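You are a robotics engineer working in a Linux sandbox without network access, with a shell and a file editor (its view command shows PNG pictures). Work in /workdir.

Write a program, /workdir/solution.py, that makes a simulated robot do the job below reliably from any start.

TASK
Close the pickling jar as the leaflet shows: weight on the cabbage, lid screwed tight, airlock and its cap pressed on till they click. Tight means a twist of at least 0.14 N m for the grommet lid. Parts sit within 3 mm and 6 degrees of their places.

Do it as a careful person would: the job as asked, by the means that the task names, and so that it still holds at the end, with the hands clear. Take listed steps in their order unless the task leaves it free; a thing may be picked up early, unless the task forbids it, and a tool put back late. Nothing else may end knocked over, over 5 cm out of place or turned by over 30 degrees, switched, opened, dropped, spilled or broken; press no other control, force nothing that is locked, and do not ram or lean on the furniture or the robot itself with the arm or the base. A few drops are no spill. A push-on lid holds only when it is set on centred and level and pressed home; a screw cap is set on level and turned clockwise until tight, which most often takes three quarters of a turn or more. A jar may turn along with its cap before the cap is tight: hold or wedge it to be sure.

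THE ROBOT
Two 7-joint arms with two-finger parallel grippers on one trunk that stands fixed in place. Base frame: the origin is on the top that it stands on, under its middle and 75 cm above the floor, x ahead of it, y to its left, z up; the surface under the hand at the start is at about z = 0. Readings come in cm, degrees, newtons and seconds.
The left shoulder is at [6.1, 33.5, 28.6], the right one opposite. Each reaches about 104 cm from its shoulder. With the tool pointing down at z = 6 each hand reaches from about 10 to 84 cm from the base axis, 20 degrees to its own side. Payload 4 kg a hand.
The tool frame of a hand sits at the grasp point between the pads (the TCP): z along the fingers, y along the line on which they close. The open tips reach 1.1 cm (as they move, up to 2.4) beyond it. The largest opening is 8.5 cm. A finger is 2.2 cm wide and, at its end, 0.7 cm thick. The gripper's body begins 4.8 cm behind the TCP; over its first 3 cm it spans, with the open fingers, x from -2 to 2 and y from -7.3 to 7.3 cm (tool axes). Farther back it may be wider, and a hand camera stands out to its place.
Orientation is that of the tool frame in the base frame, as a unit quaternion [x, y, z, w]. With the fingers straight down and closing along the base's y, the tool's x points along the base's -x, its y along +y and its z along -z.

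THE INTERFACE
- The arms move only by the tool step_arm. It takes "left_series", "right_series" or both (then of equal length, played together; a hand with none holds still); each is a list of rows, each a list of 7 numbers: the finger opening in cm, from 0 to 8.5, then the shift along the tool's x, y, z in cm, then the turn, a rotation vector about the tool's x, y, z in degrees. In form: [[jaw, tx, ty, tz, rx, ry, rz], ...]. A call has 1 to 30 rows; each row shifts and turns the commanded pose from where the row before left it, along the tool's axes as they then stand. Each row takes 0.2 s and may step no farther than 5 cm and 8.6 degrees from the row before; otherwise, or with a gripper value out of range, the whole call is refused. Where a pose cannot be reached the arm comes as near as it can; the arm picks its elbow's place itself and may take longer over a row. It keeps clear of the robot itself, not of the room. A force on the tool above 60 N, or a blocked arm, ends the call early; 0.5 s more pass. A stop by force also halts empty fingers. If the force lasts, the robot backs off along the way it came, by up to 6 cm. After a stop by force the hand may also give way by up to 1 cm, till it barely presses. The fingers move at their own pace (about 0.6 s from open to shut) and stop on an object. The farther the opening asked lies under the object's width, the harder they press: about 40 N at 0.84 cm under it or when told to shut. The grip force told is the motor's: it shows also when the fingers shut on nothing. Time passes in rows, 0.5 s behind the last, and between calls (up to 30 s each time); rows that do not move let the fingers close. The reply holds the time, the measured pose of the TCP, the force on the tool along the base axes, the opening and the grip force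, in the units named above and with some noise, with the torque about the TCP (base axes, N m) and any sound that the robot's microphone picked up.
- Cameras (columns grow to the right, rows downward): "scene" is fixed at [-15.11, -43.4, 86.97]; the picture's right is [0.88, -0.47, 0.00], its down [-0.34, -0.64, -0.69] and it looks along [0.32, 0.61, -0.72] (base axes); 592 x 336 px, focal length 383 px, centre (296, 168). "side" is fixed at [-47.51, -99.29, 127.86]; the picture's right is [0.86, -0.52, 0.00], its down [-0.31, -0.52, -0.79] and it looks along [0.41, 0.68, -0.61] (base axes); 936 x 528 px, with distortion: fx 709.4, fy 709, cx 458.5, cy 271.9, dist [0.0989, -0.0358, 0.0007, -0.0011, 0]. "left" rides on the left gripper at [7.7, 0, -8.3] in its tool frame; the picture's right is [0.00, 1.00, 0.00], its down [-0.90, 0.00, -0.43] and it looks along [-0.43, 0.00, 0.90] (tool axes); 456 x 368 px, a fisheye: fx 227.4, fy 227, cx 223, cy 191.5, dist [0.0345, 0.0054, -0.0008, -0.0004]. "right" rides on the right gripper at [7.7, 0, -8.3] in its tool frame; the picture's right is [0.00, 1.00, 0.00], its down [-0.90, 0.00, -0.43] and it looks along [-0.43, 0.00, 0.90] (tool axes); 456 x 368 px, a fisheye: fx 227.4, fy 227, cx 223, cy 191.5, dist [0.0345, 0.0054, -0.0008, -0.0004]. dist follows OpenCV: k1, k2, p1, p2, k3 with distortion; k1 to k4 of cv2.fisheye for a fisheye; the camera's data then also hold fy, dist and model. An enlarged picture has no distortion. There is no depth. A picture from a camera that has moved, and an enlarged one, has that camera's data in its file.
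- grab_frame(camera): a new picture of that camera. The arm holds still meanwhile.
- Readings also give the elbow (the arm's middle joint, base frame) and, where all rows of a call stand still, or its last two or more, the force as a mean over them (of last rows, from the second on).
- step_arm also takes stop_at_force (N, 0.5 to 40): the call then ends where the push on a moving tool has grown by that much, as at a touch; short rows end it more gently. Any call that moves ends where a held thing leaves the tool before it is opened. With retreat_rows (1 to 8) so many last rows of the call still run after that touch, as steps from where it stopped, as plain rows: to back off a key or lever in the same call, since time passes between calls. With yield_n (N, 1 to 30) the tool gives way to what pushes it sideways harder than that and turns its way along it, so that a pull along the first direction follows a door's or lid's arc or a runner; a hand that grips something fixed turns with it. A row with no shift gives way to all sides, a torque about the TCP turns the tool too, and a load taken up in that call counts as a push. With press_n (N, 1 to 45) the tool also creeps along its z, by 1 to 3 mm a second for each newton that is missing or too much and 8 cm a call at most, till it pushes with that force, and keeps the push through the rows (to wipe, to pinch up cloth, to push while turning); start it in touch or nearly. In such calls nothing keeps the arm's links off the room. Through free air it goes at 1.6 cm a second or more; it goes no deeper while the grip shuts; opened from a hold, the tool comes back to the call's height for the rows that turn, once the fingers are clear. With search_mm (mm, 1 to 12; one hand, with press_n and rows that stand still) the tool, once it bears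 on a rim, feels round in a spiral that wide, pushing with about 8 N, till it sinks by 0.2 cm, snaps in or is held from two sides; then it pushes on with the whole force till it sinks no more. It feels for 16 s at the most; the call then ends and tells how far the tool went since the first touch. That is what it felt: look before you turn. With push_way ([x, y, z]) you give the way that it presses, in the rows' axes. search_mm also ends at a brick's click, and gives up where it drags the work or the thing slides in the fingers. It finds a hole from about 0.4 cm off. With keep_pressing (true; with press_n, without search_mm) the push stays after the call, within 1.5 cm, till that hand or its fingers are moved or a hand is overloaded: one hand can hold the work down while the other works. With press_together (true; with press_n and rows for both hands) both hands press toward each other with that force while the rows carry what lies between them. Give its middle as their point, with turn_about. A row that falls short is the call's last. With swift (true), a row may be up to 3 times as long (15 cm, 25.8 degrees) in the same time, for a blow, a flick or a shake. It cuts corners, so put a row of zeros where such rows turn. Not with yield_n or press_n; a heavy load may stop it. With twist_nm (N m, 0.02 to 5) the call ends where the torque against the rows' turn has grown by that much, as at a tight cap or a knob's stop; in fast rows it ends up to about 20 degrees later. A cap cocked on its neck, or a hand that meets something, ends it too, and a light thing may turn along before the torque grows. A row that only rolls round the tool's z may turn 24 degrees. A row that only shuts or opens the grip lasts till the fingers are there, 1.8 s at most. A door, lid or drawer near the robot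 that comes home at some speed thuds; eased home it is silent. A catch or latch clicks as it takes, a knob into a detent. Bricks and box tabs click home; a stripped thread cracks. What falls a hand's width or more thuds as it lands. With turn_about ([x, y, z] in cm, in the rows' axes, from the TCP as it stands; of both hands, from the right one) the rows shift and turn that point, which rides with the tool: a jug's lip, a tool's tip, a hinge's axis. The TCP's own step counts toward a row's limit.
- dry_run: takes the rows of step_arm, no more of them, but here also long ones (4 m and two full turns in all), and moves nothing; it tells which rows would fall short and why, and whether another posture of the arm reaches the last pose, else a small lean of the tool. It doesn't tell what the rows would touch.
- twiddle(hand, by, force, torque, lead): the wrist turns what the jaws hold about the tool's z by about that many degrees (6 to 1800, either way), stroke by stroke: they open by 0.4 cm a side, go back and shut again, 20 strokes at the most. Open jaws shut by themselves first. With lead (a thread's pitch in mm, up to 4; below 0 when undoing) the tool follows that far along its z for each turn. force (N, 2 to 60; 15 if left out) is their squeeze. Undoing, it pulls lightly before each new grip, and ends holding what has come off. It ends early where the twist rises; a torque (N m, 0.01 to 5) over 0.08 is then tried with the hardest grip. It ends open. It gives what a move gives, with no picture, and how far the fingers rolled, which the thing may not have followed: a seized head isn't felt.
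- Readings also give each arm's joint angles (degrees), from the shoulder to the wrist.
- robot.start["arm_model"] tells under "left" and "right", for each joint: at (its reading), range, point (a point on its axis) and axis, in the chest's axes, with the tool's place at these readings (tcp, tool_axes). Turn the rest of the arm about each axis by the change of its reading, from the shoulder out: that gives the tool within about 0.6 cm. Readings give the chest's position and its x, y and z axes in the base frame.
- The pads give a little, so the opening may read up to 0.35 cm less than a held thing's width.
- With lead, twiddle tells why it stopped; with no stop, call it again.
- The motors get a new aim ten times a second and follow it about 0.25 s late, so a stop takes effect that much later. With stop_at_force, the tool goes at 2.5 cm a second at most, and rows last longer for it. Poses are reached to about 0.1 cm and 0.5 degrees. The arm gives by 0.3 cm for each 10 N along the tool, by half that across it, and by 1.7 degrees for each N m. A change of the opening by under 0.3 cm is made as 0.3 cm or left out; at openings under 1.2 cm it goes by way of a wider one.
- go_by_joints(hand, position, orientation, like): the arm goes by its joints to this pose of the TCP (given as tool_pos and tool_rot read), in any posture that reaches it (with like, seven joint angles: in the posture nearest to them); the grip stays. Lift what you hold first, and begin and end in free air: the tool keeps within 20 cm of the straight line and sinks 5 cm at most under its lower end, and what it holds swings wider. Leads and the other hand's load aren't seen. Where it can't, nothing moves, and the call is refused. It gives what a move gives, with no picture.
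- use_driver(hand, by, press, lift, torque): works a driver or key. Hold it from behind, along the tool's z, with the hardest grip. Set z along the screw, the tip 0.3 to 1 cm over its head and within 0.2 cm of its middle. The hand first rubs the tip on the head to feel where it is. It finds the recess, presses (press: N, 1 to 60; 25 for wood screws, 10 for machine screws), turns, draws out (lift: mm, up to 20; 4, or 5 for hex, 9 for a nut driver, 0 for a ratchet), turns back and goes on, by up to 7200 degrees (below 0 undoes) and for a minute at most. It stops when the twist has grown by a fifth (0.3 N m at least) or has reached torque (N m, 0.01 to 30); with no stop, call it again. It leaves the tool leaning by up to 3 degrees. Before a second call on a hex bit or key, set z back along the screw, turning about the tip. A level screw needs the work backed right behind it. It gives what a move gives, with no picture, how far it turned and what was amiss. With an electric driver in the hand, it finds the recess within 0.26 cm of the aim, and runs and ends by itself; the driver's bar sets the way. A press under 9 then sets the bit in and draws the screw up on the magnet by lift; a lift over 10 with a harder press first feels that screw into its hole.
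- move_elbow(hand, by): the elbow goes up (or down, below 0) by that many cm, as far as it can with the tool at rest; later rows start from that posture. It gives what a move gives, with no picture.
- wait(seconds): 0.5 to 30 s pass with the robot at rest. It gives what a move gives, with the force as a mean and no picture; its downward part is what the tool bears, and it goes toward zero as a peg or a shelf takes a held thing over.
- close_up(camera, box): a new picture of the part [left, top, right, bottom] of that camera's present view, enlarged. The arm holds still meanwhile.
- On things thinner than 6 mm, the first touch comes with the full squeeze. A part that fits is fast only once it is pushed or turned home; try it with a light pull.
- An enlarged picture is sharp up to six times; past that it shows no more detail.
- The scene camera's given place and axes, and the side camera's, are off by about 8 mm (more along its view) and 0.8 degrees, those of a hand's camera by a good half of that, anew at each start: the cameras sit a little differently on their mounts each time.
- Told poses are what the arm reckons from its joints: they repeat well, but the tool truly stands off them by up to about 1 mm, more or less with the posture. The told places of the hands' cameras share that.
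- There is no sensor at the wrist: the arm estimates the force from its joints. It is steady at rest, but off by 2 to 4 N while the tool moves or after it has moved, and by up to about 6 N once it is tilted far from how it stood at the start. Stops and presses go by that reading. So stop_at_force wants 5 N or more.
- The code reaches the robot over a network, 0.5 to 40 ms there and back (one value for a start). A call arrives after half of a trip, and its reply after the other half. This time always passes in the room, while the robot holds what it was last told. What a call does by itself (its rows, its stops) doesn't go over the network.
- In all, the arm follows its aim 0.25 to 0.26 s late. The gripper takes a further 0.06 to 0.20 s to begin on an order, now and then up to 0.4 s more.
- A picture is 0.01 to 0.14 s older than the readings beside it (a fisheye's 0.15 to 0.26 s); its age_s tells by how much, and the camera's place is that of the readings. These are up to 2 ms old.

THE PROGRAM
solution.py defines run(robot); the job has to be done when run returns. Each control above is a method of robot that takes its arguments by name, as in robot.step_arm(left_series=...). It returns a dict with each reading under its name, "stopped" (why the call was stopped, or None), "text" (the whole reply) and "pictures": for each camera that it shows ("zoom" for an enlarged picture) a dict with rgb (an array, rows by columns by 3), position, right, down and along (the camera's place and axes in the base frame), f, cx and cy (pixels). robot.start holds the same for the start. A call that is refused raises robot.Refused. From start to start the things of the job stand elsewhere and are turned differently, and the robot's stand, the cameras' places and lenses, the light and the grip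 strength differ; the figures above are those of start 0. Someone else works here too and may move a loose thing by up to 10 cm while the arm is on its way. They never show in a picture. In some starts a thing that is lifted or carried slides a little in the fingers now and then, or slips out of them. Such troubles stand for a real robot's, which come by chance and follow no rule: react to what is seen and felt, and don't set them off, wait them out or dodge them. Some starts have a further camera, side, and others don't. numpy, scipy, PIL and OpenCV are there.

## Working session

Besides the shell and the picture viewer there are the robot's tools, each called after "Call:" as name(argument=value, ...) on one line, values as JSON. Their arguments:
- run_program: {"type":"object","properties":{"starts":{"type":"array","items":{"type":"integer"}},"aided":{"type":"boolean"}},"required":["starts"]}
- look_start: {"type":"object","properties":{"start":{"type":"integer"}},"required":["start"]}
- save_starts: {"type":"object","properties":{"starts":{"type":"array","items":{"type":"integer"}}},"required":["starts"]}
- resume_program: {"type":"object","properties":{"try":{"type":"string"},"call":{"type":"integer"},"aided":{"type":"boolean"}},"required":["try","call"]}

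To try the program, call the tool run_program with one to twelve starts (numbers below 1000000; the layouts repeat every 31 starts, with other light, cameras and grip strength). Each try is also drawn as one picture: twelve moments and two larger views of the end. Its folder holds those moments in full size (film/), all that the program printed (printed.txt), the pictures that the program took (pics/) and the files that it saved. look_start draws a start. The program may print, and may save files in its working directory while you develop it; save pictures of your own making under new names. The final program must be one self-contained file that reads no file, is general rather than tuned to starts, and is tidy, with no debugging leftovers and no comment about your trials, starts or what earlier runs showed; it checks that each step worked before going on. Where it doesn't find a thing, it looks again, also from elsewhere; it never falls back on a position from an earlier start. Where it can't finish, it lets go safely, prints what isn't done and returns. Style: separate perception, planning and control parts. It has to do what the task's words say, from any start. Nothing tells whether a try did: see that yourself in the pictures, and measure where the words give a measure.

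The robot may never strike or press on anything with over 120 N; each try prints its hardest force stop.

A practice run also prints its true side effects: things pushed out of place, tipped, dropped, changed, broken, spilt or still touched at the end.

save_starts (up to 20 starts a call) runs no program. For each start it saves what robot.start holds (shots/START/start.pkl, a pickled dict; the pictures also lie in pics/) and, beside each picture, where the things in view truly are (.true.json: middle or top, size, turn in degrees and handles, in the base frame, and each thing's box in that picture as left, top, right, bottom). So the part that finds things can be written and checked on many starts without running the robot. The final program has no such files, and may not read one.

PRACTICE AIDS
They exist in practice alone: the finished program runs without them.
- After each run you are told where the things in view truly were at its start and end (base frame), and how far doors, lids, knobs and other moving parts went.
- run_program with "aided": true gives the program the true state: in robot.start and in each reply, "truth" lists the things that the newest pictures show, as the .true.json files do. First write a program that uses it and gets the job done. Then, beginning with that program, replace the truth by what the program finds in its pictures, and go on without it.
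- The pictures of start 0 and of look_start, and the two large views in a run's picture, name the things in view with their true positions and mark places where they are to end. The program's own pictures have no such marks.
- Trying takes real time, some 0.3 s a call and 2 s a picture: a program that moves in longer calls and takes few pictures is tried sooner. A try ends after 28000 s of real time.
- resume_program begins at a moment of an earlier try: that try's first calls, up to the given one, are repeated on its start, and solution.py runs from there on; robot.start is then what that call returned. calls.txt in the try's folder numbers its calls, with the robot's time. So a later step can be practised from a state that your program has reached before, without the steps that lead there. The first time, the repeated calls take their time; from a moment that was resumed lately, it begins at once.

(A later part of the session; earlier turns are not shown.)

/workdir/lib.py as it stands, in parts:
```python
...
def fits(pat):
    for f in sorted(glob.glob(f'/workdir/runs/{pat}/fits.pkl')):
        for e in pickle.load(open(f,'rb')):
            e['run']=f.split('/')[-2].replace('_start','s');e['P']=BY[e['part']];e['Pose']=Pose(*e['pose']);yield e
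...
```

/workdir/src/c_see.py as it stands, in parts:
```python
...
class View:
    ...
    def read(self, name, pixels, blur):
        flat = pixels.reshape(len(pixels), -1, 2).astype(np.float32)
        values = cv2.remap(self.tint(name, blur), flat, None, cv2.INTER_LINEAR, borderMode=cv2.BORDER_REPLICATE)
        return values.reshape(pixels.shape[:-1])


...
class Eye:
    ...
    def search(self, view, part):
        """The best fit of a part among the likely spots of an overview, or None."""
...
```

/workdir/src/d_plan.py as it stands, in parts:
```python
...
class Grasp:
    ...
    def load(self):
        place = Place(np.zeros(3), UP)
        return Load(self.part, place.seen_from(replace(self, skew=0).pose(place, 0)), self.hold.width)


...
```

```bash
cd /workdir && ls runs/066_start27 && ls runs/066_start27/pics | wc -l && cat runs/066_start27/printed.txt && head -c 9000 runs/066_start27/calls.txt
```

```text
calls.txt
film
film.png
pics
printed.txt
solution.py
192
Trouble: the fingers did not close on the weight
Trouble: the weight is not quite where it was seen
Trouble: the lid is no longer in the fingers
The jar is closed.
1 1.4 s step_arm
2 15.0 s go_by_joints
3 15.7 s step_arm
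4 20.2 s go_by_joints
5 21.2 s wait
6 21.2 s grab_frame
7 37.9 s go_by_joints
8 38.9 s wait
9 38.9 s grab_frame
10 53.9 s go_by_joints
11 54.9 s wait
12 55.0 s grab_frame
13 58.9 s go_by_joints
14 59.9 s wait
15 59.9 s grab_frame
16 63.1 s go_by_joints
17 64.1 s wait
18 64.2 s grab_frame
19 66.2 s go_by_joints
20 67.2 s wait
21 67.2 s grab_frame
22 67.3 s close_up
23 67.4 s close_up
24 67.7 s close_up
25 67.8 s close_up
26 68.0 s close_up
27 68.2 s close_up
28 68.4 s close_up
29 68.6 s close_up
30 69.1 s close_up
31 69.5 s close_up
32 83.7 s go_by_joints
33 83.7 s dry_run
34 86.0 s step_arm
35 87.1 s wait
36 87.1 s close_up
37 89.6 s step_arm
38 93.8 s go_by_joints
39 93.8 s dry_run
40 95.0 s step_arm
41 96.0 s wait
42 96.0 s close_up
43 97.2 s step_arm
44 103.6 s go_by_joints
45 103.6 s dry_run
46 105.9 s step_arm
47 106.9 s wait
48 106.9 s close_up
49 109.5 s step_arm
50 114.8 s go_by_joints
51 114.8 s dry_run
52 116.7 s step_arm
53 117.7 s wait
54 117.8 s close_up
55 119.3 s step_arm
56 123.4 s go_by_joints
57 123.4 s dry_run
58 126.0 s step_arm
59 127.0 s wait
60 127.0 s close_up
61 130.5 s step_arm
62 133.8 s go_by_joints
63 134.8 s wait
64 134.8 s grab_frame
65 134.9 s close_up
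66 135.1 s close_up
67 135.7 s close_up
68 136.3 s close_up
69 136.5 s close_up
70 136.8 s close_up
71 137.4 s close_up
72 138.0 s close_up
73 138.4 s close_up
74 146.7 s go_by_joints
75 146.7 s dry_run
76 148.6 s step_arm
77 149.6 s wait
78 149.6 s close_up
79 152.3 s step_arm
80 153.6 s step_arm
81 154.8 s step_arm
82 159.0 s go_by_joints
83 159.0 s dry_run
84 161.3 s step_arm
85 162.4 s wait
86 162.4 s close_up
87 163.4 s step_arm
88 164.2 s step_arm
89 167.3 s step_arm
90 168.6 s step_arm
91 169.7 s step_arm
92 171.0 s step_arm
93 173.1 s step_arm
94 175.5 s step_arm
95 176.7 s go_by_joints
96 176.7 s dry_run
97 179.0 s step_arm
98 180.1 s wait
99 180.1 s close_up
100 180.8 s grab_frame
101 180.9 s close_up
102 183.2 s step_arm
103 194.4 s go_by_joints
104 194.5 s dry_run
105 196.8 s step_arm
106 197.8 s wait
107 197.8 s close_up
108 199.1 s step_arm
109 199.8 s step_arm
110 202.9 s step_arm
111 204.2 s step_arm
112 204.9 s step_arm
113 205.9 s step_arm
114 207.1 s step_arm
115 208.1 s wait
116 208.1 s close_up
117 208.6 s dry_run
118 210.7 s step_arm
119 211.8 s wait
120 211.8 s close_up
121 213.4 s step_arm
122 214.1 s step_arm
123 215.1 s wait
124 215.1 s close_up
125 215.2 s close_up
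126 216.0 s step_arm
127 219.8 s step_arm
128 220.9 s step_arm
129 222.4 s step_arm
130 224.3 s step_arm
131 229.1 s go_by_joints
132 229.1 s dry_run
133 230.6 s step_arm
134 231.6 s wait
135 231.6 s close_up
136 231.8 s close_up
137 234.4 s step_arm
138 235.7 s step_arm
139 239.4 s go_by_joints
140 239.4 s dry_run
141 241.7 s step_arm
142 242.7 s wait
143 242.8 s close_up
144 243.8 s step_arm
145 244.5 s step_arm
146 247.5 s step_arm
147 248.8 s step_arm
148 249.5 s step_arm
149 250.3 s step_arm
150 253.0 s step_arm
151 253.7 s step_arm
152 257.9 s go_by_joints
153 258.9 s wait
154 259.0 s grab_frame
155 259.1 s close_up
156 259.6 s close_up
157 260.3 s close_up
158 260.6 s close_up
159 261.0 s close_up
160 261.6 s close_up
161 262.0 s close_up
162 264.4 s step_arm
163 268.6 s go_by_joints
164 268.6 s dry_run
165 271.0 s step_arm
166 272.0 s wait
167 272.0 s close_up
168 273.1 s step_arm
169 273.8 s step_arm
170 276.8 s step_arm
171 278.1 s step_arm
172 278.8 s step_arm
173 279.8 s step_arm
174 280.8 s wait
175 280.8 s close_up
176 281.8 s dry_run
177 285.5 s step_arm
178 286.6 s wait
179 286.6 s close_up
180 288.2 s step_arm
181 288.9 s step_arm
182 289.9 s wait
183 289.9 s close_up
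184 290.1 s close_up
185 291.0 s step_arm
186 293.3 s step_arm
187 294.5 s step_arm
188 295.8 s step_arm
189 296.7 s step_arm
190 298.7 s step_arm
191 301.2 s go_by_joints
192 301.2 s dry_run
193 302.5 s step_arm
194 303.6 s wait
195 303.6 s close_up
196 304.9 s step_arm
197 306.0 s step_arm
198 307.5 s go_by_joints
199 307.6 s dry_run
200 309.1 s step_arm
201 310.1 s wait
202 310.1 s close_up
203 311.4 s step_arm
204 312.1 s step_arm
205 315.1 s step_arm
206 316.4 s step_arm
207 318.0 s step_arm
208 324.3 s step_arm
209 327.2 s step_arm
210 328.3 s step_arm
211 332.6 s step_arm
212 333.8 s step_arm
213 335.1 s step_arm
214 336.6 s step_arm
215 342.9 s step_arm
216 345.8 s step_arm
217 347.6 s step_arm
218 352.1 s step_arm
219 353.0 s step_arm
220 354.3 s step_arm
221 355.8 s step_arm
222 362.2 s step_arm
223 365.1 s step_arm
224 366.2 s step_arm
225 370.5 s step_arm
226 371.6 s step_arm
227 372.9 s step_arm
228 374.5 s step_arm
229 380.0 s step_arm
230 381.3 s step_arm
231 384.2 s step_arm
232 385.4 s step_arm
233 386.3 s step_arm
234 387.8 s step_arm
235 393.4 s go_by_joints
236 393.4 s dry_run
237 394.9 s step_arm
238 395.9 s wait
239 395.9 s close_up
240 403.9 s step_arm
241 405.0 s step_arm
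242 406.9 s go_by_joints
243 406.9 s dry_run
244 409.2 s step_arm
245 410.2 s wait
246 410.3 s close_up
247 411.8 s step_arm
248 412.5 s step_arm
249 415.6 s step_arm
250 416.9 s step_arm
251 417.8 s step_arm
252 418.8 s step_arm
253 420.2 s step_arm
254 420.6 s dry_run
255 422.1 s step_arm
256 427.4 s step_arm
257 428.4 s step_arm
258 429.5 s step_arm
259 430.9 s step_arm
260 433.0 s step_arm
261 435.8 s go_by_joints
262 435.9 s dry_run
263 438.4 s step_arm
264 439.4 s wait
265 439.4 s close_up
266 444.6 s step_arm
267 445.8 s step_arm
268 453.6 s go_by_joints
269 453.7 s dry_run
270 456.0 s step_arm
271 457.0 s wait
272 457.1 s close_up
273 458.5 s step_arm
274 459.2 s step_arm
275 462.2 s step_arm
276 464.0 s step_arm
277 464.7 s step_arm
278 465.9 s step_arm
279 466.9 s wait
280 466.9 s close_up
281 467.3 s dry_run
282 472.1 s step_arm
283 472.8 s step_arm
284 473.9 s wait
285 473.9 s close_up
286 474.3 s close_up
287 475.2 s step_arm
288 480.2 s step_arm
289 481.2 s step_arm
290 482.9 s step_arm
291 484.6 s step_arm
292 486.3 s step_arm
293 489.2 s step_arm
294 490.4 s step_arm
295 491.5 s step_arm
296 493.4 s step_arm
297 498.1 s go_by_joints
298 498.1 s dry_run
299 499.2 s step_arm
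300 500.3 s wait
301 500.3 s close_up
302 500.4 s close_up
303 501.2 s step_arm
304 502.6 s step_arm
305 510.4 s go_by_joints
306 510.5 s dry_run
307 512.0 s step_arm
308 513.0 s wait
309 513.0 s close_up
310 514.5 s step_arm
311 515.2 s step_arm
312 519.9 s step_arm
313 521.2 s step_arm
314 522.9 s step_arm
315 524.6 s step_arm
316 527.7 s step_arm
317 528.8 s step_arm
318 529.8 s step_arm
319 537.3 s go_by_joints
320 537.3 s dry_run
321 538.4 s step_arm
322 539.4 s wait
323 539.4 s close_up
324 539.6 s close_up
325 542.9 s step_arm
326 543.8 s step_arm
327 546.1 s go_by_joints
328 546.1 s dry_run
329 548.6 s step_arm
330 549.7 s wait
331 549.7 s close_up
332 551.1 s step_arm
333 551.8 s step_arm
334 555.0 s step_arm
335 556.1 s step_arm
336 556.9 s step_arm
337 558.3 s step_arm
338 559.3 s wait
339 559.3 s close_up
340 559.9 s dry_run
341 563.2 s step_arm
342 564.2 s wait
343 564.2 s close_up
344 565.6 s step_arm
345 566.3 s step_arm
346 567.4 s wait
347 567.4 s close_up
348 567.5 s close_up
349 568.3 s step_arm
350 571.9 s step_arm
351 573.0 s step_arm
352 574.3 s step_arm
353 575.4 s step_arm
354 579.6 s go_by_joints
355 579.7 s dry_run
356 580.6 s step_arm
357 581.6 s wait
358 581.6 s close_up
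359 581.7 s close_up
360 586.1 s step_arm
361 592.8 s go_by_joints
362 606.2 s go_by_joints
363 606.2 s dry_run
364 607.8 s step_arm
365 608.8 s wait
366 608.8 s close_up
367 610.0 s step_arm
368 615.6 s go_by_joints
369 615.6 s dry_run
370 616.4 s step_arm
371 617.4 s wait
372 617.4 s close_up
373 622.7 s go_by_joints
374 622.7 s dry_run
375 624.3 s step_arm
376 625.4 s wait
377 625.4 s close_up
378 626.6 s step_arm
379 632.0 s go_by_joints
380 632.1 s dry_run
381 632.8 s step_arm
382 633.8 s wait
383 633.8 s close_up
384 638.9 s go_by_joints
385 638.9 s dry_run
386 640.0 s step_arm
387 641.0 s wait
388 641.0 s close_up
389 642.2 s step_arm
390 645.5 s go_by_joints
391 645.6 s dry_run
392 646.9 s step_arm
393 647.9 s wait
394 647.9 s close_up
395 649.0 s step_arm
396 650.1 s step_arm
397 650.8 s step_arm
398 652.8 s go_by_joints
399 652.9 s dry_run
400 656.0 s step_arm
401 657.0 s wait
402 657.0 s close_up
403 658.3 s step_arm
404 659.0 s step_arm
405 661.9 s step_arm
406 663.7 s step_arm
407 664.5 s step_arm
408 665.5 s step_arm
409 666.5 s wait
410 666.6 s close_up
411 666.9 s dry_run
412 670.0 s step_arm
413 671.0 s wait
414 671.0 s close_up
415 672.5 s step_arm
416 673.2 s step_arm
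417 674.2 s wait
418 674.2 s close_up
419 675.3 s step_arm
420 676.3 s wait
421 676.3 s close_up
422 676.5 s close_up
423 677.4 s step_arm
424 680.5 s step_arm
425 681.9 s step_arm
426 683.6 s step_arm
427 685.3 s step_arm
428 687.0 s step_arm
429 689.9 s step_arm
430 691.0 s step_arm
431 692.1 s step_arm
432 693.4 s step_arm
433 695.5 s go_by_joints
434 695.5 s dry_run
435 696.2 s step_arm
436 697.2 s wait
437 697.2 s close_up
438 697.4 s close_up
```

View /workdir/runs/066_start27/film.png

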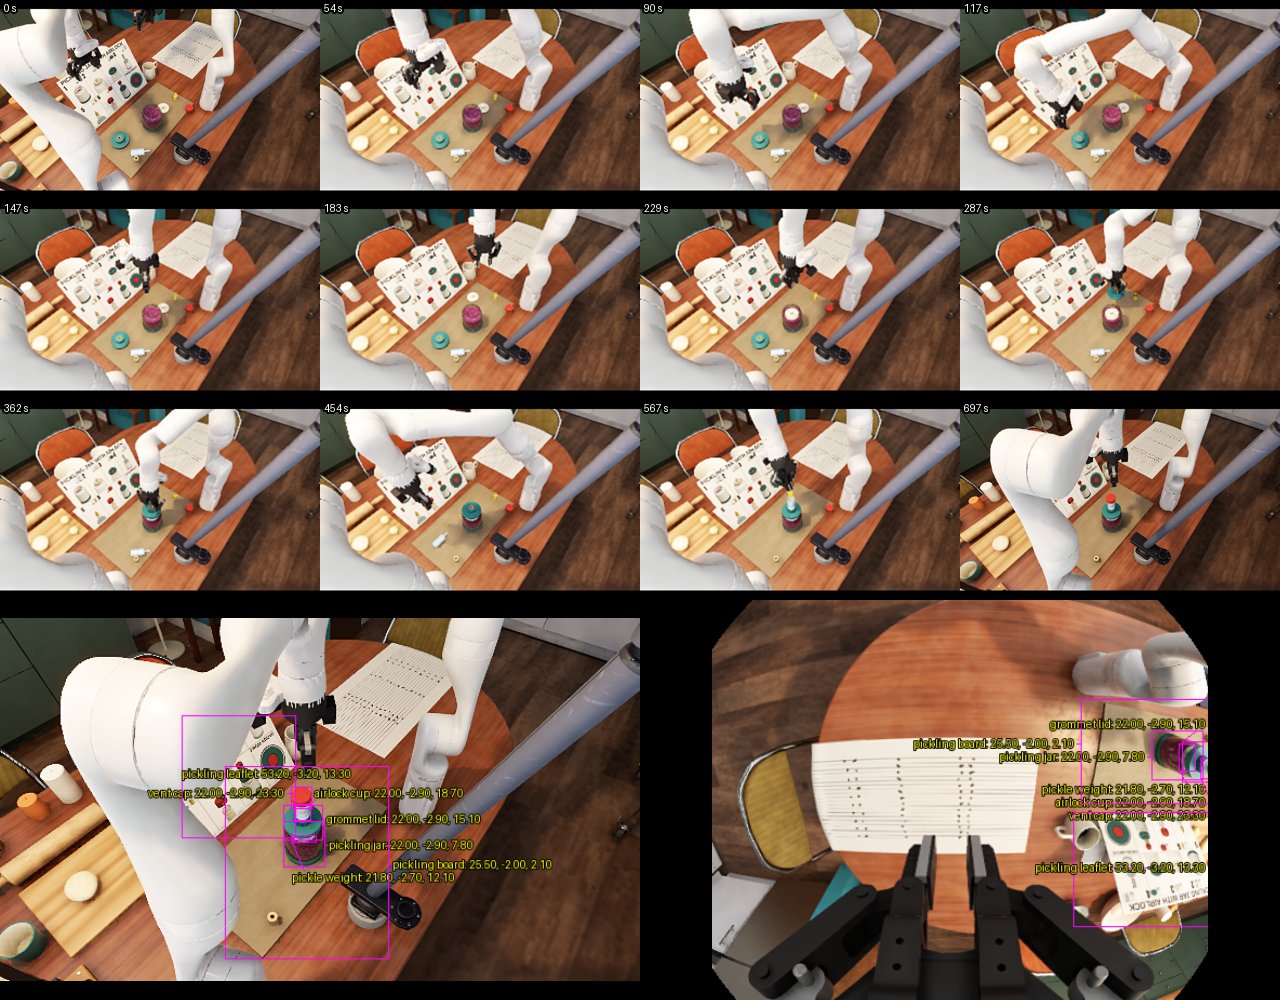

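```bash
cd /workdir && cat src/dev_log.py && cat lg.sh && ./build.sh log
```

```text
# ---- dev logging (never in the final file)
import time as _t, pickle as _pk
np.set_printoptions(precision=2,suppress=True,linewidth=200)
_N={JAR:'pickling jar',WEIGHT:'pickle weight',LID:'grommet lid',CUP:'airlock cup',BELL:'float bell',CAP:'vent cap'}
_F=open('log.txt','w');_T={};_S={'n':0,'clock':0,'t0':_t.time()}
def _log(*a): print('%6.1f %4.0f #%d'%(_S['clock'],_t.time()-_S['t0'],_S['n']),*a,file=_F,flush=True)
class _R:
    def __init__(s,r): s.r=r;s.start=r.start;s.Refused=r.Refused;_T.update({t['name']:t for t in r.start.get('truth',[])})
    def __getattr__(s,n):
        def call(**k):
            _S['n']+=1
            try: a=getattr(s.r,n)(**k)
            except s.Refused as e: _log('  REFUSED',n,str(e)[:200]);raise
            _S['clock']=a.get('clock',_S['clock'])
            for t in a.get('truth',[]) or []:
                o=_T.get(t['name'])
                if o and t['name'] in _N.values() and n in('close_up','grab_frame') and norm(np.subtract(o['centre'],t['centre']))>1 and max(o['centre'][2],t['centre'][2])<9: _log('  TRUTH MOVED',t['name'],o['centre'],t['centre'])
                _T[t['name']]=t
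            ex=[l[:90] for l in a['text'].splitlines() if l.startswith(('heard','stopped','the '))]
            if n=='step_arm' and (ex or len(k)>1):
                h='left' if 'left_series' in k else 'right'
                _log('    step',len(k[h+'_series']),{x:y for x,y in k.items() if 'series' not in x and x!='push_way'},a[h+'_tool_pos'],'F',a[h+'_wrist_force'],'T',a[h+'_torque'][2],'w',a[h+'_gripper_width'],ex or '')
            elif ex or (n=='dry_run' and any('short' in x and a[x] for x in a)): _log('    ',n,ex or a['text'][:300])
            return a
        return call
_K=[]
def _fitlog(tag,eye,part,f):
    t=_T.get(_N[part]);e=''
    if t: e='err %s true tilt %s'%(part.middle(f.place)-t['centre'],t.get('tilt'))+(' offjar %s'%(np.subtract(t['centre'],_T[_N[JAR]]['centre'])[:2]) if t['centre'][2]>10 else '')
    _log('   fit',tag,part.name,'q%.2f s%.2f'%(f.quality,f.score),f.place.foot,'t%.1f'%f.place.tilt,e,eye.hand.side[0],eye.hand.arm.joints.round().astype(int).tolist())
    if f.view is not None:
        ed=visible_edges(part,f.place,f.view.camera.origin,eye.fitter(f.view,part).covered);im=f.view.rgb[...,::-1].astype(np.uint8).copy()
        for p,tt in zip(f.view.project(ed.points),ed.tints): cv2.circle(im,(int(p[0]*16),int(p[1]*16)),16,(255,0,0) if tt=='shade' else (0,255,0),-1,cv2.LINE_AA,4)
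        h=eye.hand;v=f.view
        _K.append(dict(n=_S['n'],tag=tag,part=part.name,rgb=cv2.imencode('.png',v.rgb.astype(np.uint8))[1],told=(v.told.origin,v.told.axes),focal=v.focal,centre=v.centre,error=v.mount.error.copy(),known=v.mount.known,pose=(h.pose.origin,h.pose.axes),width=h.width,side=h.side,joints=h.arm.joints,
          load=h.load and (h.load.part.name,h.load.place.foot,h.load.place.axis,h.load.width),places={p.name:(q.foot,q.axis) for p,q in eye.bench.places.items()},board=(eye.bench.board.origin,eye.bench.board.axes),fit=(f.place.foot,f.place.axis,f.quality),truth=t,all={k:(x['centre'],x.get('tilt')) for k,x in _T.items() if k in _N.values()},seated=[p.name for p in _S['job'].seated]))
        cv2.imwrite('fit%03d_%s_%s.jpg'%(_S['n'],tag,part.name.split()[-1]),im)
def _wrap(c,n,after=None,before=None):
    f=getattr(c,n)
    def g(s,*a,**k):
        if before: before(s,*a,**k)
        t=_t.time();r=f(s,*a,**k)
        if after: after(s,r,_t.time()-t,*a,**k)
        return r
    setattr(c,n,g)
_wrap(Eye,'measure',lambda s,r,t,part,*a,**k:_fitlog('see',s,part,r))
_wrap(Eye,'held',lambda s,r,t:_fitlog('held',s,s.hand.load.part,r))
_wrap(Mount,'calibrate',lambda s,r,t,*a:_log('  calib',s.error,r))
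_wrap(Planner,'pickups',lambda s,r,t,arms,p,h,k,on,*a:_log(' pickups',p.name,getattr(on,'__name__','turn over'),'%.0fs'%t,[(ro.arm.side,g.hold.width,g.tilt,g.skew,round(float(ro.cost),1)) for g,ro in r]))
_wrap(Planner,'from_above',lambda s,r,t,*a,**k:_log(' from_above','%.0fs'%t,[(ro.arm.side,g.tilt,g.sweep,round(float(ro.cost),1)) for g,ro in r]))
_wrap(Planner,'viewpoint',lambda s,r,t,arm,p,*a,**k:_log('  viewpoint',p.name,'%.1fs'%t,r and round(r.cost,1)) if r is None or t>3 else 0)
_wrap(Planner,'rakes',lambda s,r,t,*a:_log(' rakes','%.0fs'%t,[(ro.arm.side,w,ro.poses[1].origin,ro.poses[2].origin,round(float(ro.cost),1)) for w,ro in r]))
_wrap(Job,'centre',before=lambda s,p:_log('RECENTRE',s.off_centre(p)))
_wrap(Job,'press_home',before=lambda s,p:_log('PRESS_HOME'))
_wrap(Job,'check',lambda s,r,t,h,p:_log('  checked',p.name,s.off_centre(p)))
_wrap(Hand,'enter',lambda s,r,t,ro:0 if r else _log('  enter failed',ro.poses[0].origin))
_wrap(Hand,'grip',lambda s,r,t,l:_log('  grip',s.side,l.part.name,s.width,s.pose.origin))
_wrap(Job,'stroke',lambda s,r,t,*a:_log('  stroke twist %.2f lid z %.2f'%(r,s.bench.places[LID].foot[2])))
_wrap(Job,'let_go',before=lambda s,h,*a,**k:_log('  let go',h.load.part.name,'off %.2f'%s.standing_off(h),(h.load_place.foot-s.places[JAR].foot)[:2],'tilt %.1f'%h.load_place.tilt))
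_wrap(Job,'attempt',before=lambda s,st,r:_log('STEP',getattr(st,'__name__',None) or st.args[0].name))
_wrap(Job,'do',before=lambda s:_S.update(job=s))
_wrap(Hand,'move',lambda s,r,t,*g,**k:_log('    move err',s.pose.origin-g[-1].origin) if s.load or norm(s.pose.origin-g[-1].origin)>.2 else 0)
_wrap(Hand,'swing',lambda s,r,t,*g:_log('    swing with load',r) if s.load else 0)
_init=Trouble.__init__
def _ti(s,*a): _log('TROUBLE',*a);_init(s,*a)
Trouble.__init__=_ti
_run=run
def run(robot):
    try: _run(_R(robot));_log('END')
    except Exception:
        import traceback;_log('CRASH',traceback.format_exc())
    finally: _pk.dump(_K,open('fits.pkl','wb'))
#!/bin/sh
# lg.sh RUN FROM TO : compact log
awk -v a=${2:-0} -v b=${3:-99999} '{n=substr($3,2)+0; if(n>=a && n<=b) print}' /workdir/runs/$1/log.txt | sed -e "s/stopped in row \([0-9]*\) ([a-z]* hand): the \([a-z]*\).*/stop \1 \2/" -e "s/'stop_at_force'/saf/" -e 's/  */ /g' | cut -c1-${4:-170}
```

Call:
run_program(starts=[27], aided=true)

```text
start 27: the program ran to its end; ended at 646 s after 397 calls; force stops 0; side effects: none; picture: runs/067_start27/film.png
truly, at the start (base frame, cm): pickling jar middle [22.0, -3.0, 7.8], turned -90.0 degrees; pickle weight middle [23.5, -14.1, 2.9], turned 178.0 degrees; float bell middle [22.3, -24.2, 3.7], turned 15.0 degrees; grommet lid middle [28.5, 14.1, 2.9], turned 2.0 degrees; airlock cup middle [16.4, 12.6, 2.8], turned 45.0 degrees; vent cap middle [12.1, -22.8, 2.1], turned -90.0 degrees; pickling leaflet middle [53.2, -3.2, 13.3], turned -91.0 degrees; bean jug middle [47.0, -32.1, 4.3], turned -90.0 degrees; masa ball middle [50.1, 24.9, 3.3]; masa ball middle [59.1, 23.9, 3.3]; pickling board middle [25.5, -2.0, 2.1], turned -90.0 degrees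; pastry board middle [57.0, 35.0, 0.8], turned 180.0 degrees; pastry dough middle [57.1, 39.0, 3.3]
truly, at the end (base frame, cm): pickling jar middle [21.8, -2.8, 7.8], turned -92.0 degrees; pickle weight middle [21.8, -2.5, 12.1], turned -137.0 degrees; float bell middle [21.7, -2.8, 20.7], turned 105.0 degrees; grommet lid middle [21.8, -2.8, 15.1], turned 168.0 degrees; airlock cup middle [21.8, -2.8, 18.7], turned -39.0 degrees; vent cap middle [21.8, -2.8, 23.3], turned -69.0 degrees; pickling board middle [25.5, -2.0, 2.1], turned -90.0 degrees; pickling leaflet middle [53.2, -3.2, 13.3], turned -91.0 degrees
truly, parts that move: cherry stoner plunger slides from 0 (shut) to 34 (open) mm: -0 at the start, -0 to -0 on the way, -0 at the end; nutcracker lever turns from -95 (shut) to 0 (open) degrees: -95 at the start, -95 to -95 on the way, -95 at the end
The jar is closed.
```

```bash
cd /workdir && ./lg.sh 067_start27 55 215 200 | grep -v "move err"; grep -n offjar runs/067_start27/log.txt | grep -i weight | cut -c1-200
```

```text
 119.1 132 #55 fit see lid q1.00 s0.94 [28.72 14.04 -0.28] t0.1 err [ 0.22 -0.06 -1.38] true tilt 0 r [58, 41, -2, 65, -8, 86, 142]
 128.4 142 #61 fit see lid q0.99 s0.82 [29.52 13.4 0.25] t0.1 err [ 1.02 -0.7 -0.85] true tilt 0 r [82, 44, -1, 80, 36, 73, 55]
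 128.4 142 #61 calib [ 0.18 0.11 -1.44 0.23 -0.03 -0.07] [0.03 0.02 0.03 0.02 0.05]
 136.1 152 #66 fit see jar q0.74 s0.32 [21.83 -3.04 1.12] t0.1 err [-0.18 -0.03 0.02] true tilt 0 r [53, 9, -1, 76, 0, 95, 126]
 136.1 154 #67 fit see lid q0.18 s0.11 [ 4.38 -33.65 0. ] t0.0 err [-24.12 -47.75 -1.1 ] true tilt 0 r [53, 9, -1, 76, 0, 95, 126]
 136.1 155 #68 fit see lid q0.32 s0.19 [ 5.97 -33.09 0. ] t0.0 err [-22.53 -47.19 -1.1 ] true tilt 0 r [53, 9, -1, 76, 0, 95, 126]
 136.1 157 #69 fit see lid q1.00 s0.85 [28.32 14.08 1.1 ] t0.0 err [-0.18 -0.02 -0. ] true tilt 0 r [53, 9, -1, 76, 0, 95, 126]
 136.1 158 #70 fit see weight q1.00 s0.82 [ 23.36 -14.17 1.1 ] t0.0 err [-0.14 -0.07 -0. ] true tilt 0 r [53, 9, -1, 76, 0, 95, 126]
 136.1 159 #71 fit see airlock cup q0.22 s0.17 [ 17.52 -13.63 2.83] t89.7 err [ 5.52 -26.12 0.05] true tilt 91 r [53, 9, -1, 76, 0, 95, 126]
 136.1 161 #72 fit see airlock cup q0.93 s0.70 [13.16 9.47 2.99] t91.8 err [-0.16 0.01 0.05] true tilt 91 r [53, 9, -1, 76, 0, 95, 126]
 136.1 163 #73 fit see float bell q0.99 s0.86 [ 22.19 -24.25 1.1 ] t0.1 err [-0.11 -0.04 0. ] true tilt 0 r [53, 9, -1, 76, 0, 95, 126]
 136.1 164 #74 fit see vent cap q1.00 s0.95 [ 11.97 -22.88 1.1 ] t0.0 err [-0.13 -0.08 0. ] true tilt 0 r [53, 9, -1, 76, 0, 95, 126]
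 151.1 175 #79 fit see jar q0.97 s0.67 [21.91 -3.02 1.11] t0.1 err [-0.1 -0.03 0.01] true tilt 0 r [58, 14, -3, 111, 1, 56, -18]
 151.1 175 #79 STEP weight
 151.1 176 #79 pickups weight deliveries 1s [('right', 1.8, 0, 0, 4.1), ('right', 1.8, 0, 0, 4.2), ('right', 1.8, 0, 0, 4.3)]
 163.9 189 #87 fit see weight q1.00 s0.85 [ 23.39 -14.09 1.09] t0.0 err [-0.11 0.01 -0.01] true tilt 0 r [45, 12, -1, 136, 1, 32, -87]
 168.8 193 #90 step 13 {saf: 6.0} [23.45, -14.07, 5.48] F [0.5, -0.7, -0.1] T 0.21 w 3.76 
 170.1 196 #91 grip right weight 1.77 [ 23.43 -14.02 5.47]
 172.7 201 #95 fit held weight q1.00 s0.89 [ 25.31 -13.12 3.1 ] t0.5 err [-0.07 -0.01 -0. ] true tilt 0 r [46, 22, 0, 136, 0, 22, -86]
 177.8 210 #99 fit see jar q0.97 s0.71 [21.91 -2.95 1.13] t0.2 err [-0.09 0.02 0.03] true tilt 0 r [65, 18, -17, 110, 6, 52, -85]
 181.2 216 #103 fit held weight q1.00 s0.88 [21.86 -3.05 16.07] t0.8 err [-0.12 -0.05 0.07] true tilt 0 offjar [0. 0.] r [51, 12, -14, 114, 4, 54, -66]
 183.5 221 #106 fit held weight q1.00 s0.89 [21.9 -2.87 16.4 ] t0.5 err [-0.08 -0.07 0. ] true tilt 1 offjar [0. 0.2] r [51, 11, -14, 114, 4, 54, -66]
 183.5 222 #107 fit see jar q0.94 s0.70 [21.93 -3.02 1.14] t0.5 err [-0.01 -0.03 0.04] true tilt 0 r [51, 11, -14, 114, 4, 54, -66]
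 188.3 230 #109 step 16 {saf: 6.0} [21.89, -2.89, 15.0] F [-0.5, -0.6, 0.2] T 0.15 w 1.73 
 188.3 230 #109 let go weight off 0.00 [0.1 0.08] tilt 0.2
 198.6 242 #117 fit see jar q0.91 s0.59 [21.91 -2.96 1.12] t0.3 err [-0.11 0.01 0.02] true tilt 0 r [47, 7, -17, 110, 2, 63, -20]
 198.6 243 #118 fit see weight q0.98 s0.80 [22.01 -2.86 10.33] t0.2 err [-0.08 0.04 0.03] true tilt 0 offjar [0.1 0.1] r [47, 7, -17, 110, 2, 63, -20]
 198.6 243 #118 checked weight [0.11 0.1 0. ]
 198.6 243 #118 STEP screw_on
 198.6 244 #118 pickups lid deliveries 1s [('right', 4.5, 0, 0, 1.0), ('right', 4.5, 0, 0, 1.0), ('right', 4.5, 0, 0, 1.0)]
 209.0 255 #125 fit see lid q1.00 s0.87 [28.44 14.07 1.1 ] t0.1 err [-0.06 -0.03 -0. ] true tilt 0 r [62, 36, -2, 90, 1, 54, 25]
 213.8 260 #128 step 12 {saf: 6.0} [28.39, 14.05, 5.23] F [0.1, -0.3, 0.4] T 0.18 w 6.55 
 215.1 262 #129 grip right lid 4.48 [28.37 14.05 5.31]
 218.0 268 #133 fit held lid q1.00 s0.81 [26.4 7.69 3.11] t1.0 err [ 0.02 -0.08 0.01] true tilt 0 r [61, 37, -3, 103, 2, 41, 24]
 223.1 278 #137 fit see jar q0.89 s0.53 [21.99 -3.05 1.13] t0.1 err [-0.02 -0.06 0.03] true tilt 0 r [46, 7, 2, 124, 0, 48, 36]
 226.6 284 #141 fit held lid q1.00 s0.81 [21.97 -2.96 16.04] t0.4 err [-0.03 -0.08 -0.06] true tilt 0 offjar [0. 0.1] r [60, 11, -2, 115, 0, 53, 18]
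 228.5 288 #144 fit held lid q1.00 s0.81 [21.91 -2.99 16.4 ] t0.2 err [ 0.01 -0.08 -0. ] true tilt 0 offjar [-0.1 0.1] r [60, 11, -2, 114, 1, 55, 17]
 228.5 289 #145 fit see jar q0.98 s0.72 [21.93 -2.97 1.13] t0.3 err [-0.05 0.05 0.03] true tilt 0 r [60, 11, -2, 114, 1, 55, 17]
 231.9 295 #147 step 16 {saf: 6.0} [21.76, -2.95, 18.51] F [1.0, -2.7, 0.1] T 0.06 w 4.45 ['stop 9 force
 233.1 297 #148 step 9 {saf: 6.0} [21.77, -2.95, 18.51] F [0.2, -1.8, 0.1] T 0.07 w 4.45 ['stop 3 force
 233.1 297 #148 let go lid off 0.58 [-0.08 -0. ] tilt 0.3
 241.9 306 #156 fit see lid q1.00 s0.82 [21.76 -2.9 13.92] t0.2 err [-0.03 -0. 0.02] true tilt 0 offjar [0. 0.] r [58, 4, -4, 106, 0, 70, -18]
 241.9 306 #156 checked lid [0. 0. 0.]
 241.9 306 #156 from_above 0s [('right', 0, 150, 0.1), ('right', 0, 150, 0.3), ('right', 0, 150, 0.4)]
 248.8 313 #163 fit see lid q1.00 s0.86 [21.78 -2.93 13.9 ] t0.2 err [-0.02 -0.03 0. ] true tilt 0 offjar [0. 0.] r [56, 5, -6, 111, 0, 64, -2]
 253.8 318 #166 step 12 {saf: 6.0} [21.77, -2.93, 18.03] F [-0.1, 0.1, 1.1] T 0.2 w 6.55 
 255.1 321 #167 grip right lid 4.56 [21.79 -2.94 18.05]
 256.6 325 #168 step 5 {'press_n': 20} [21.8, -2.94, 18.04] F [-2.6, -4.0, 20.1] T 0.19 w 4.56 
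 263.0 340 #169 step 29 {'press_n': 20, 'twist_nm': 0.45} [21.8, -2.86, 17.88] F [-1.3, -3.1, 17.8] T 0.04 w 4.56 
 265.9 347 #170 step 12 {'press_n': 3} [21.8, -2.86, 17.89] F [0.8, 1.0, 3.8] T 0.01 w 4.56 
 271.8 353 #172 stroke twist 0.03 lid z 13.76
 272.7 354 #173 step 2 {saf: 6.0} [21.77, -2.97, 17.92] F [0.7, 0.3, -0.5] T 0.16 w 6.55 
 274.0 356 #174 grip right lid 4.52 [21.79 -2.98 17.94]
 275.5 359 #175 step 5 {'press_n': 20} [21.79, -2.95, 17.92] F [-0.7, -5.5, 19.8] T 0.11 w 4.48 
 281.8 377 #176 step 29 {'press_n': 20, 'twist_nm': 0.45} [21.84, -2.8, 17.72] F [-1.3, -5.8, 20.7] T 0.03 w 4.48 
 284.8 384 #177 step 12 {'press_n': 3} [21.83, -2.81, 17.72] F [1.9, -0.5, 2.1] T 0.01 w 4.48 
 290.4 390 #179 stroke twist 0.03 lid z 13.60
 291.5 391 #180 step 3 {saf: 6.0} [21.71, -2.9, 17.79] F [0.1, 1.4, -0.7] T 0.17 w 6.48 
 292.8 393 #181 grip right lid 4.52 [21.75 -2.93 17.8 ]
 294.4 397 #182 step 5 {'press_n': 20} [21.76, -2.92, 17.79] F [-2.8, -3.4, 18.7] T 0.18 w 4.52 
 300.7 415 #183 step 29 {'press_n': 20, 'twist_nm': 0.45} [21.85, -2.81, 17.57] F [-4.1, -2.4, 19.0] T 0.05 w 4.48 
 303.6 422 #184 step 12 {'press_n': 3} [21.85, -2.82, 17.58] F [-2.2, 1.7, 4.3] T 0.04 w 4.48 
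 309.9 429 #186 stroke twist 0.03 lid z 13.44
 310.8 430 #187 step 2 {saf: 6.0} [21.76, -2.91, 17.63] F [0.4, 0.5, 0.9] T 0.04 w 6.48 
 311.9 432 #188 grip right lid 4.56 [21.8 -2.93 17.66]
 313.4 435 #189 step 5 {'press_n': 20} [21.8, -2.92, 17.65] F [-0.9, -4.0, 19.7] T 0.06 w 4.56 
 318.9 448 #190 step 29 {'press_n': 20, 'twist_nm': 0.45} [21.78, -2.76, 17.53] F [-0.8, -0.7, 0.5] T 0.03 w 4.56 ['stop 23 torque
 320.3 452 #191 step 4 {'press_n': 20} [21.75, -2.68, 17.45] F [-2.8, -3.9, 18.0] T 0.81 w 4.6 
 323.2 458 #192 step 12 {'press_n': 3} [21.77, -2.67, 17.45] F [-1.9, 0.6, 2.3] T 0.47 w 4.6 
 324.9 460 #193 stroke twist 0.70 lid z 13.33
 335.8 473 #200 fit see lid q1.00 s0.83 [21.77 -2.73 13.32] t0.2 err [-0.02 -0.03 0.02] true tilt 0 offjar [0. 0.] r [72, 4, 10, 107, -1, 69, -17]
 335.8 473 #200 checked lid [0. 0. 0.]
 335.8 473 #200 STEP airlock cup
 335.8 475 #200 pickups airlock cup deliveries 2s []
 335.8 480 #200 pickups airlock cup set_downs 5s [('right', 3.5, 90, 15, 7.8), ('right', 3.5, 99, 15, 8.2), ('right', 3.5, 90, 15, 8.9)]
 349.5 493 #207 fit see airlock cup q0.99 s0.83 [13.29 9.48 2.91] t90.9 err [-0.02 0.01 0.03] true tilt 91 r [75, 32, -3, 98, 1, 52, -17]
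 354.9 498 #210 step 13 {saf: 6.0} [16.38, 12.54, 4.61] F [-1.6, 1.0, -0.6] T 0.06 w 5.47 
 356.2 500 #211 grip right airlock cup 3.48 [16.4 12.55 4.73]
41: 181.2  216 #103    fit held weight q1.00 s0.88 [21.86 -3.05 16.07] t0.8 err [-0.12 -0.05  0.07] true tilt 0 offjar [0. 0.] r [51, 12, -14, 114, 4, 54, -66]
43: 183.5  221 #106    fit held weight q1.00 s0.89 [21.9  -2.87 16.4 ] t0.5 err [-0.08 -0.07  0.  ] true tilt 1 offjar [0.  0.2] r [51, 11, -14, 114, 4, 54, -66]
49: 198.6  243 #118    fit see weight q0.98 s0.80 [22.01 -2.86 10.33] t0.2 err [-0.08  0.04  0.03] true tilt 0 offjar [0.1 0.1] r [47, 7, -17, 110, 2, 63, -20]
```

```bash
cd /workdir && cat > t28.py <<'E'
import pickle,glob,sys,numpy as np
np.set_printoptions(precision=1,suppress=True,linewidth=220)
for d in sorted(sum((glob.glob('runs/%s*'%p) for p in sys.argv[1:]),[])):
    try: K=pickle.load(open(d+'/fits.pkl','rb'))
    except Exception as e: continue
    out=[];last=None
    for k in K:
        a=k['all']
        if 'pickle weight' in a and 'pickling jar' in a and abs(a['pickle weight'][0][2]-12.1)<0.2:
            o=np.round(np.subtract(a['pickle weight'][0],a['pickling jar'][0])[:2],1)+0
            j=np.array(a['pickling jar'][0][:2])
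            key=(tuple(o),tuple(j))
            if key!=last: out.append('#%d%s %s j%s'%(k['n'],''.join(s[0] for s in sorted(k['seated'])),o,j))
            last=key
    print(d[5:],' | '.join(out))
E
python3 t28.py 067 065 064; ./lg.sh 067_start27 137 150 200
```

```text
064_start135 #116w [ 0.  -0.1] j[ 27. -33.] | #196lw [-0.1 -0.1] j[ 27.1 -33. ] | #258alw [-0.1 -0.2] j[ 27.1 -32.9]
064_start142 #121w [ 0.  -0.1] j[22.  2.] | #210lw [0. 0.] j[22.1  2.1] | #250alw [ 0.  -0.1] j[22.1  2.2]
064_start143 #110w [-0.1  0.1] j[ 22. -38.] | #146lw [-0.1  0. ] j[ 22. -38.] | #190lw [-0.1  0. ] j[ 22.1 -37.9] | #228alw [0.  0.1] j[ 22.  -37.9] | #303aflvw [-0.1  0. ] j[ 22.1 -37.9]
064_start155 #100w [0. 0.] j[22.  2.] | #180lw [0.1 0. ] j[22.   2.2] | #217alw [0. 0.] j[22.   2.2]
064_start158 #95w [0.  0.1] j[22.  2.] | #131lw [0.1 0.1] j[22.  2.] | #175lw [0.  0.1] j[22.1  2.1]
064_start160 #97w [0.  0.1] j[ 26.8 -32.3] | #154lw [0.1 0.1] j[ 26.8 -32.3] | #198lw [0.2 0.1] j[ 26.8 -32.2] | #376aflvw [0.1 0.1] j[ 26.9 -32.2]
064_start161 #126w [ 0.  -0.1] j[ 26.9 -32.7] | #162lw [ 0.  -0.1] j[ 27.  -32.8] | #206lw [ 0.1 -0.1] j[ 27.  -32.8]
064_start162 #94w [0. 0.] j[22.  2.] | #174lw [0. 0.] j[22.   2.3]
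064_start167 #118w [-0.1  0. ] j[22. -3.] | #154lw [-0.1 -0.1] j[22. -3.] | #198lw [-0.1  0. ] j[22.1 -3. ] | #360aflvw [-0.1 -0.1] j[22.1 -2.9]
064_start169 #133w [0. 0.] j[22.  2.] | #213lw [0. 0.] j[22.   2.3] | #275alw [0.  0.1] j[22.   2.2]
064_start170 #96w [-0.1 -0.1] j[27.  7.] | #179lw [-0.1 -0.1] j[27.1  7.1] | #220alw [-0.1 -0.2] j[27.1  7.1]
064_start171 #134w [-0.1  0. ] j[ 22.1 -11.6] | #256alw [0. 0.] j[ 22.  -11.6] | #279alw [-0.1  0. ] j[ 22.1 -11.5]
065_start172 #103w [ 0.  -0.2] j[ 22. -38.] | #145lw [ 0.1 -0.2] j[ 22. -38.] | #189lw [ 0.1 -0.1] j[ 22.  -38.1]
065_start173 #98w [-0.1  0.1] j[22.  2.] | #179lw [-0.1  0.1] j[22.   2.1] | #296aflvw [0.  0.1] j[22.   2.1]
065_start174 #105w [-0.1 -0.1] j[ 22. -38.] | #169lw [ 0.  -0.1] j[ 22. -38.] | #221lw [-0.1 -0.1] j[ 22.  -37.9] | #262alw [ 0.  -0.1] j[ 21.9 -37.9] | #337aflvw [-0.1 -0.1] j[ 22.  -37.9]
065_start186 #97w [0.1 0. ] j[22.  2.] | #177lw [0.1 0. ] j[22.   2.2]
065_start187 #95w [ 0.  -0.1] j[ 26.7 -32.1] | #132lw [0. 0.] j[ 26.7 -32.1] | #176lw [0.1 0. ] j[ 26.7 -32. ] | #365aflvw [0. 0.] j[ 26.8 -32. ]
065_start188 #100w [0. 0.] j[22. -3.] | #188lw [0. 0.] j[22.1 -2.9]
065_start189 #97w [0. 0.] j[22.  2.] | #177lw [0.  0.1] j[22.1  2.2] | #259alw [0. 0.] j[22.1  2.3]
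065_start190 #102w [0. 0.] j[ 22. -38.] | #182lw [0. 0.] j[ 21.9 -38. ] | #244alw [0. 0.] j[ 21.9 -37.9]
065_start194 #179w [0. 0.] j[22. -3.] | #215lw [ 0.  -0.1] j[22. -3.] | #259lw [0. 0.] j[22. -3.] | #327alw [-0.1 -0.1] j[22.1 -2.9] | #453aflvw [ 0.  -0.1] j[22.  -2.9]
065_start195 #99w [0.1 0. ] j[ 22. -38.] | #135lw [0. 0.] j[ 22. -38.] | #179lw [0. 0.] j[ 22.1 -38. ]
065_start196 #96w [ 0.1 -0.1] j[ 26.9 -23.4] | #132lw [ 0.1 -0.1] j[ 27.  -23.4] | #176lw [0.1 0. ] j[ 27.1 -23.4]
065_start199 #136w [0. 0.] j[22. -3.] | #193lw [-0.1  0. ] j[22. -3.] | #245lw [-0.1 -0.1] j[22.  -2.7] | #479aflvw [-0.1  0. ] j[22.  -2.7]
067_start27 #117w [0.1 0.1] j[22. -3.] | #156lw [0.  0.2] j[21.8 -2.9] | #200lw [0.  0.2] j[21.8 -2.7] | #264alw [0.  0.3] j[21.8 -2.8]
 223.1 278 #137 fit see jar q0.89 s0.53 [21.99 -3.05 1.13] t0.1 err [-0.02 -0.06 0.03] true tilt 0 r [46, 7, 2, 124, 0, 48, 36]
 224.8 281 #138 move err [ 0.01 0.03 -0. ]
 225.6 282 #139 move err [ 0.04 -0.01 -0.02]
 226.6 284 #141 fit held lid q1.00 s0.81 [21.97 -2.96 16.04] t0.4 err [-0.03 -0.08 -0.06] true tilt 0 offjar [0. 0.1] r [60, 11, -2, 115, 0, 53, 18]
 227.5 286 #142 move err [-0.03 -0. 0.02]
 228.5 288 #144 fit held lid q1.00 s0.81 [21.91 -2.99 16.4 ] t0.2 err [ 0.01 -0.08 -0. ] true tilt 0 offjar [-0.1 0.1] r [60, 11, -2, 114, 1, 55, 17]
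 228.5 289 #145 fit see jar q0.98 s0.72 [21.93 -2.97 1.13] t0.3 err [-0.05 0.05 0.03] true tilt 0 r [60, 11, -2, 114, 1, 55, 17]
 229.7 291 #146 move err [-0.06 0.03 0.03]
 231.9 295 #147 step 16 {saf: 6.0} [21.76, -2.95, 18.51] F [1.0, -2.7, 0.1] T 0.06 w 4.45 ['stop 9 force
 233.1 297 #148 step 9 {saf: 6.0} [21.77, -2.95, 18.51] F [0.2, -1.8, 0.1] T 0.07 w 4.45 ['stop 3 force
 233.1 297 #148 let go lid off 0.58 [-0.08 -0. ] tilt 0.3
```

```bash
cd /workdir && python3 - <<'E'
import glob,re,numpy as np
for part in ('weight','float bell'):
    rows=[]
    for d in sorted(glob.glob('runs/0[56]*/log.txt')):
        L=open(d).read().splitlines(); seq=[];off=None;lg=None
        for l in L:
            if 'fit see '+part in l and 'offjar' in l: off=re.search(r'offjar \[(.*?)\]',l).group(1).split()
            if 'let go '+part in l: lg=re.search(r'\[(.*?)\]',l).group(1).split()
            if 'checked '+part in l:
                v=np.array(re.search(r'\[(.*?)\]',l).group(1).split(),float)[:2]
                seq.append((v,np.array(off,float),np.array(lg,float)))
        if seq: rows.append((d,seq))
    first=np.array([np.hypot(*s[0][0]) for _,s in rows])
    print(part,len(rows),'first check pct',np.percentile(first,[25,50,75,90,95,100]).round(2),'>0.1',(first>0.1).mean().round(2),'>0.12',(first>0.12).mean().round(2),'>0.18',(first>0.18).mean().round(2))
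    e=np.array([s[0]-s[1] for _,q in rows for s in q]);print(' meas-truth std',e.std(0).round(3),'(rounding alone 0.041)')
    e=np.array([q[0][0]-q[0][2] for _,q in rows]);print(' meas-letgo std',e.std(0).round(3), 'letgo std',np.array([q[0][2] for _,q in rows]).std(0).round(3))
    for d,s in rows:
        if len(s)>1: print('  ',d[5:-8],[(x[0].round(2).tolist(),x[1].tolist()) for x in s])
E
```

```text
weight 61 first check pct [0.04 0.07 0.11 0.14 0.15 0.21] >0.1 0.3 >0.12 0.2 >0.18 0.03
 meas-truth std [0.044 0.037] (rounding alone 0.041)
 meas-letgo std [0.046 0.04 ] letgo std [0.049 0.051]
   052_start110 [([0.13, -0.16], [0.2, -0.2]), ([0.05, 0.04], [0.1, 0.0])]
   063_start132 [([0.15, -0.13], [0.1, -0.1]), ([0.04, 0.08], [0.0, 0.1])]
float bell 60 first check pct [0.06 0.1  0.15 0.19 0.2  0.29] >0.1 0.55 >0.12 0.42 >0.18 0.13
 meas-truth std [0.044 0.044] (rounding alone 0.041)
 meas-letgo std [0.075 0.072] letgo std [0.057 0.059]
   052_start106 [([-0.13, 0.26], [-0.2, 0.3]), ([0.11, 0.02], [0.1, 0.0])]
   052_start110 [([0.11, 0.17], [0.1, 0.2]), ([0.14, 0.02], [0.1, 0.0])]
   052_start98 [([-0.17, -0.09], [-0.2, -0.1]), ([-0.1, 0.16], [-0.1, 0.1])]
   060_start109 [([0.03, -0.19], [0.1, -0.2]), ([-0.04, -0.17], [0.0, -0.1])]
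   060_start124 [([0.18, 0.02], [0.2, 0.0]), ([0.14, 0.05], [0.2, 0.0])]
   060_start126 [([0.09, -0.2], [0.1, -0.2]), ([-0.02, -0.19], [0.0, -0.2])]
   063_start137 [([0.2, -0.19], [0.2, -0.2]), ([0.13, -0.13], [0.1, -0.1])]
   063_start141 [([0.2, 0.01], [0.2, 0.0]), ([0.09, -0.06], [0.1, 0.0])]
```

```bash
cd /workdir && python3 - <<'E'
import glob,re,pickle,numpy as np
np.set_printoptions(precision=2,suppress=True,linewidth=200)
R=[]
for d in sorted(glob.glob('runs/0[56]*/log.txt')):
    t=open(d).read()
    m=re.findall(r'checked weight \[(.*?)\]',t)
    if not m: continue
    v=np.array(m[-1].split(),float)[:2]
    try: K=pickle.load(open(d[:-7]+'fits.pkl','rb'))
    except Exception: continue
    ks=[k for k in K if 'vent cap' in k['seated']]
    if not ks: continue
    a=ks[-1]['all'];o=np.subtract(a['pickle weight'][0],a['pickling jar'][0])[:2]
    k0=[k for k in K if 'weight' in k['seated']][0]['all']
    j=np.subtract(a['pickling jar'][0],k0['pickling jar'][0])[:2]
    b=re.findall(r'checked float bell \[(.*?)\]',t);b=np.array(b[-1].split(),float)[:2]
    ob=np.subtract(a['float bell'][0],a['pickling jar'][0])[:2]
    R.append((d[5:-8],v,o,j,b,ob))
D=np.array([r[2]-r[1] for r in R]);print(len(R),'weight end-check mean',D.mean(0),'std',D.std(0))
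D=np.array([r[5]-r[4] for r in R]);print(len(R),'bell end-check mean',D.mean(0),'std',D.std(0))
for r in sorted(R,key=lambda r:-np.hypot(*(r[2]-r[1])))[:8]: print(*r[:4])
print()
for r in sorted(R,key=lambda r:-np.hypot(*(r[5]-r[4])))[:6]: print(r[0],r[4],r[5])
E
```

```text
59 weight end-check mean [0.01 0.  ] std [0.06 0.07]
59 bell end-check mean [-0.01 -0.  ] std [0.05 0.05]
067_start27 [0.11 0.1 ] [0.  0.3] [-0.2  0.2]
064_start167 [0.03 0.03] [-0.1 -0.1] [0.1 0.1]
052_start98 [ 0.07 -0.13] [ 0.1 -0.3] [ 0.5 -0.1]
063_start140 [ 0.05 -0.02] [-0.1 -0.1] [0.  0.3]
064_start135 [-0.04 -0.07] [-0.1 -0.2] [0.1 0.1]
052_start102 [-0.02 -0.06] [ 0.  -0.2] [-0.1  0. ]
060_start111 [-0.02 -0.04] [0.  0.1] [0.  0.1]
063_start138 [-0.01 -0.08] [0.1 0. ] [0.1 0.2]

064_start171 [0.1  0.03] [-0.1  0. ]
052_start99 [-0.04  0.03] [ 0.  -0.1]
052_start95 [0.09 0.01] [0.  0.1]
065_start174 [0.06 0.  ] [ 0.  -0.1]
065_start186 [-0.07  0.08] [0. 0.]
065_start187 [ 0.1  -0.07] [ 0.  -0.1]
```

```bash
cd /workdir && cat > solution.py <<'E'
def run(robot):
    for t in robot.grab_frame(camera="scene").get("truth", []):
        if t["name"] in ("pickling jar", "pickle weight", "grommet lid"):
            print(t["name"], t["centre"])
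    raise SystemExit
E
```

```text
(no output)
```

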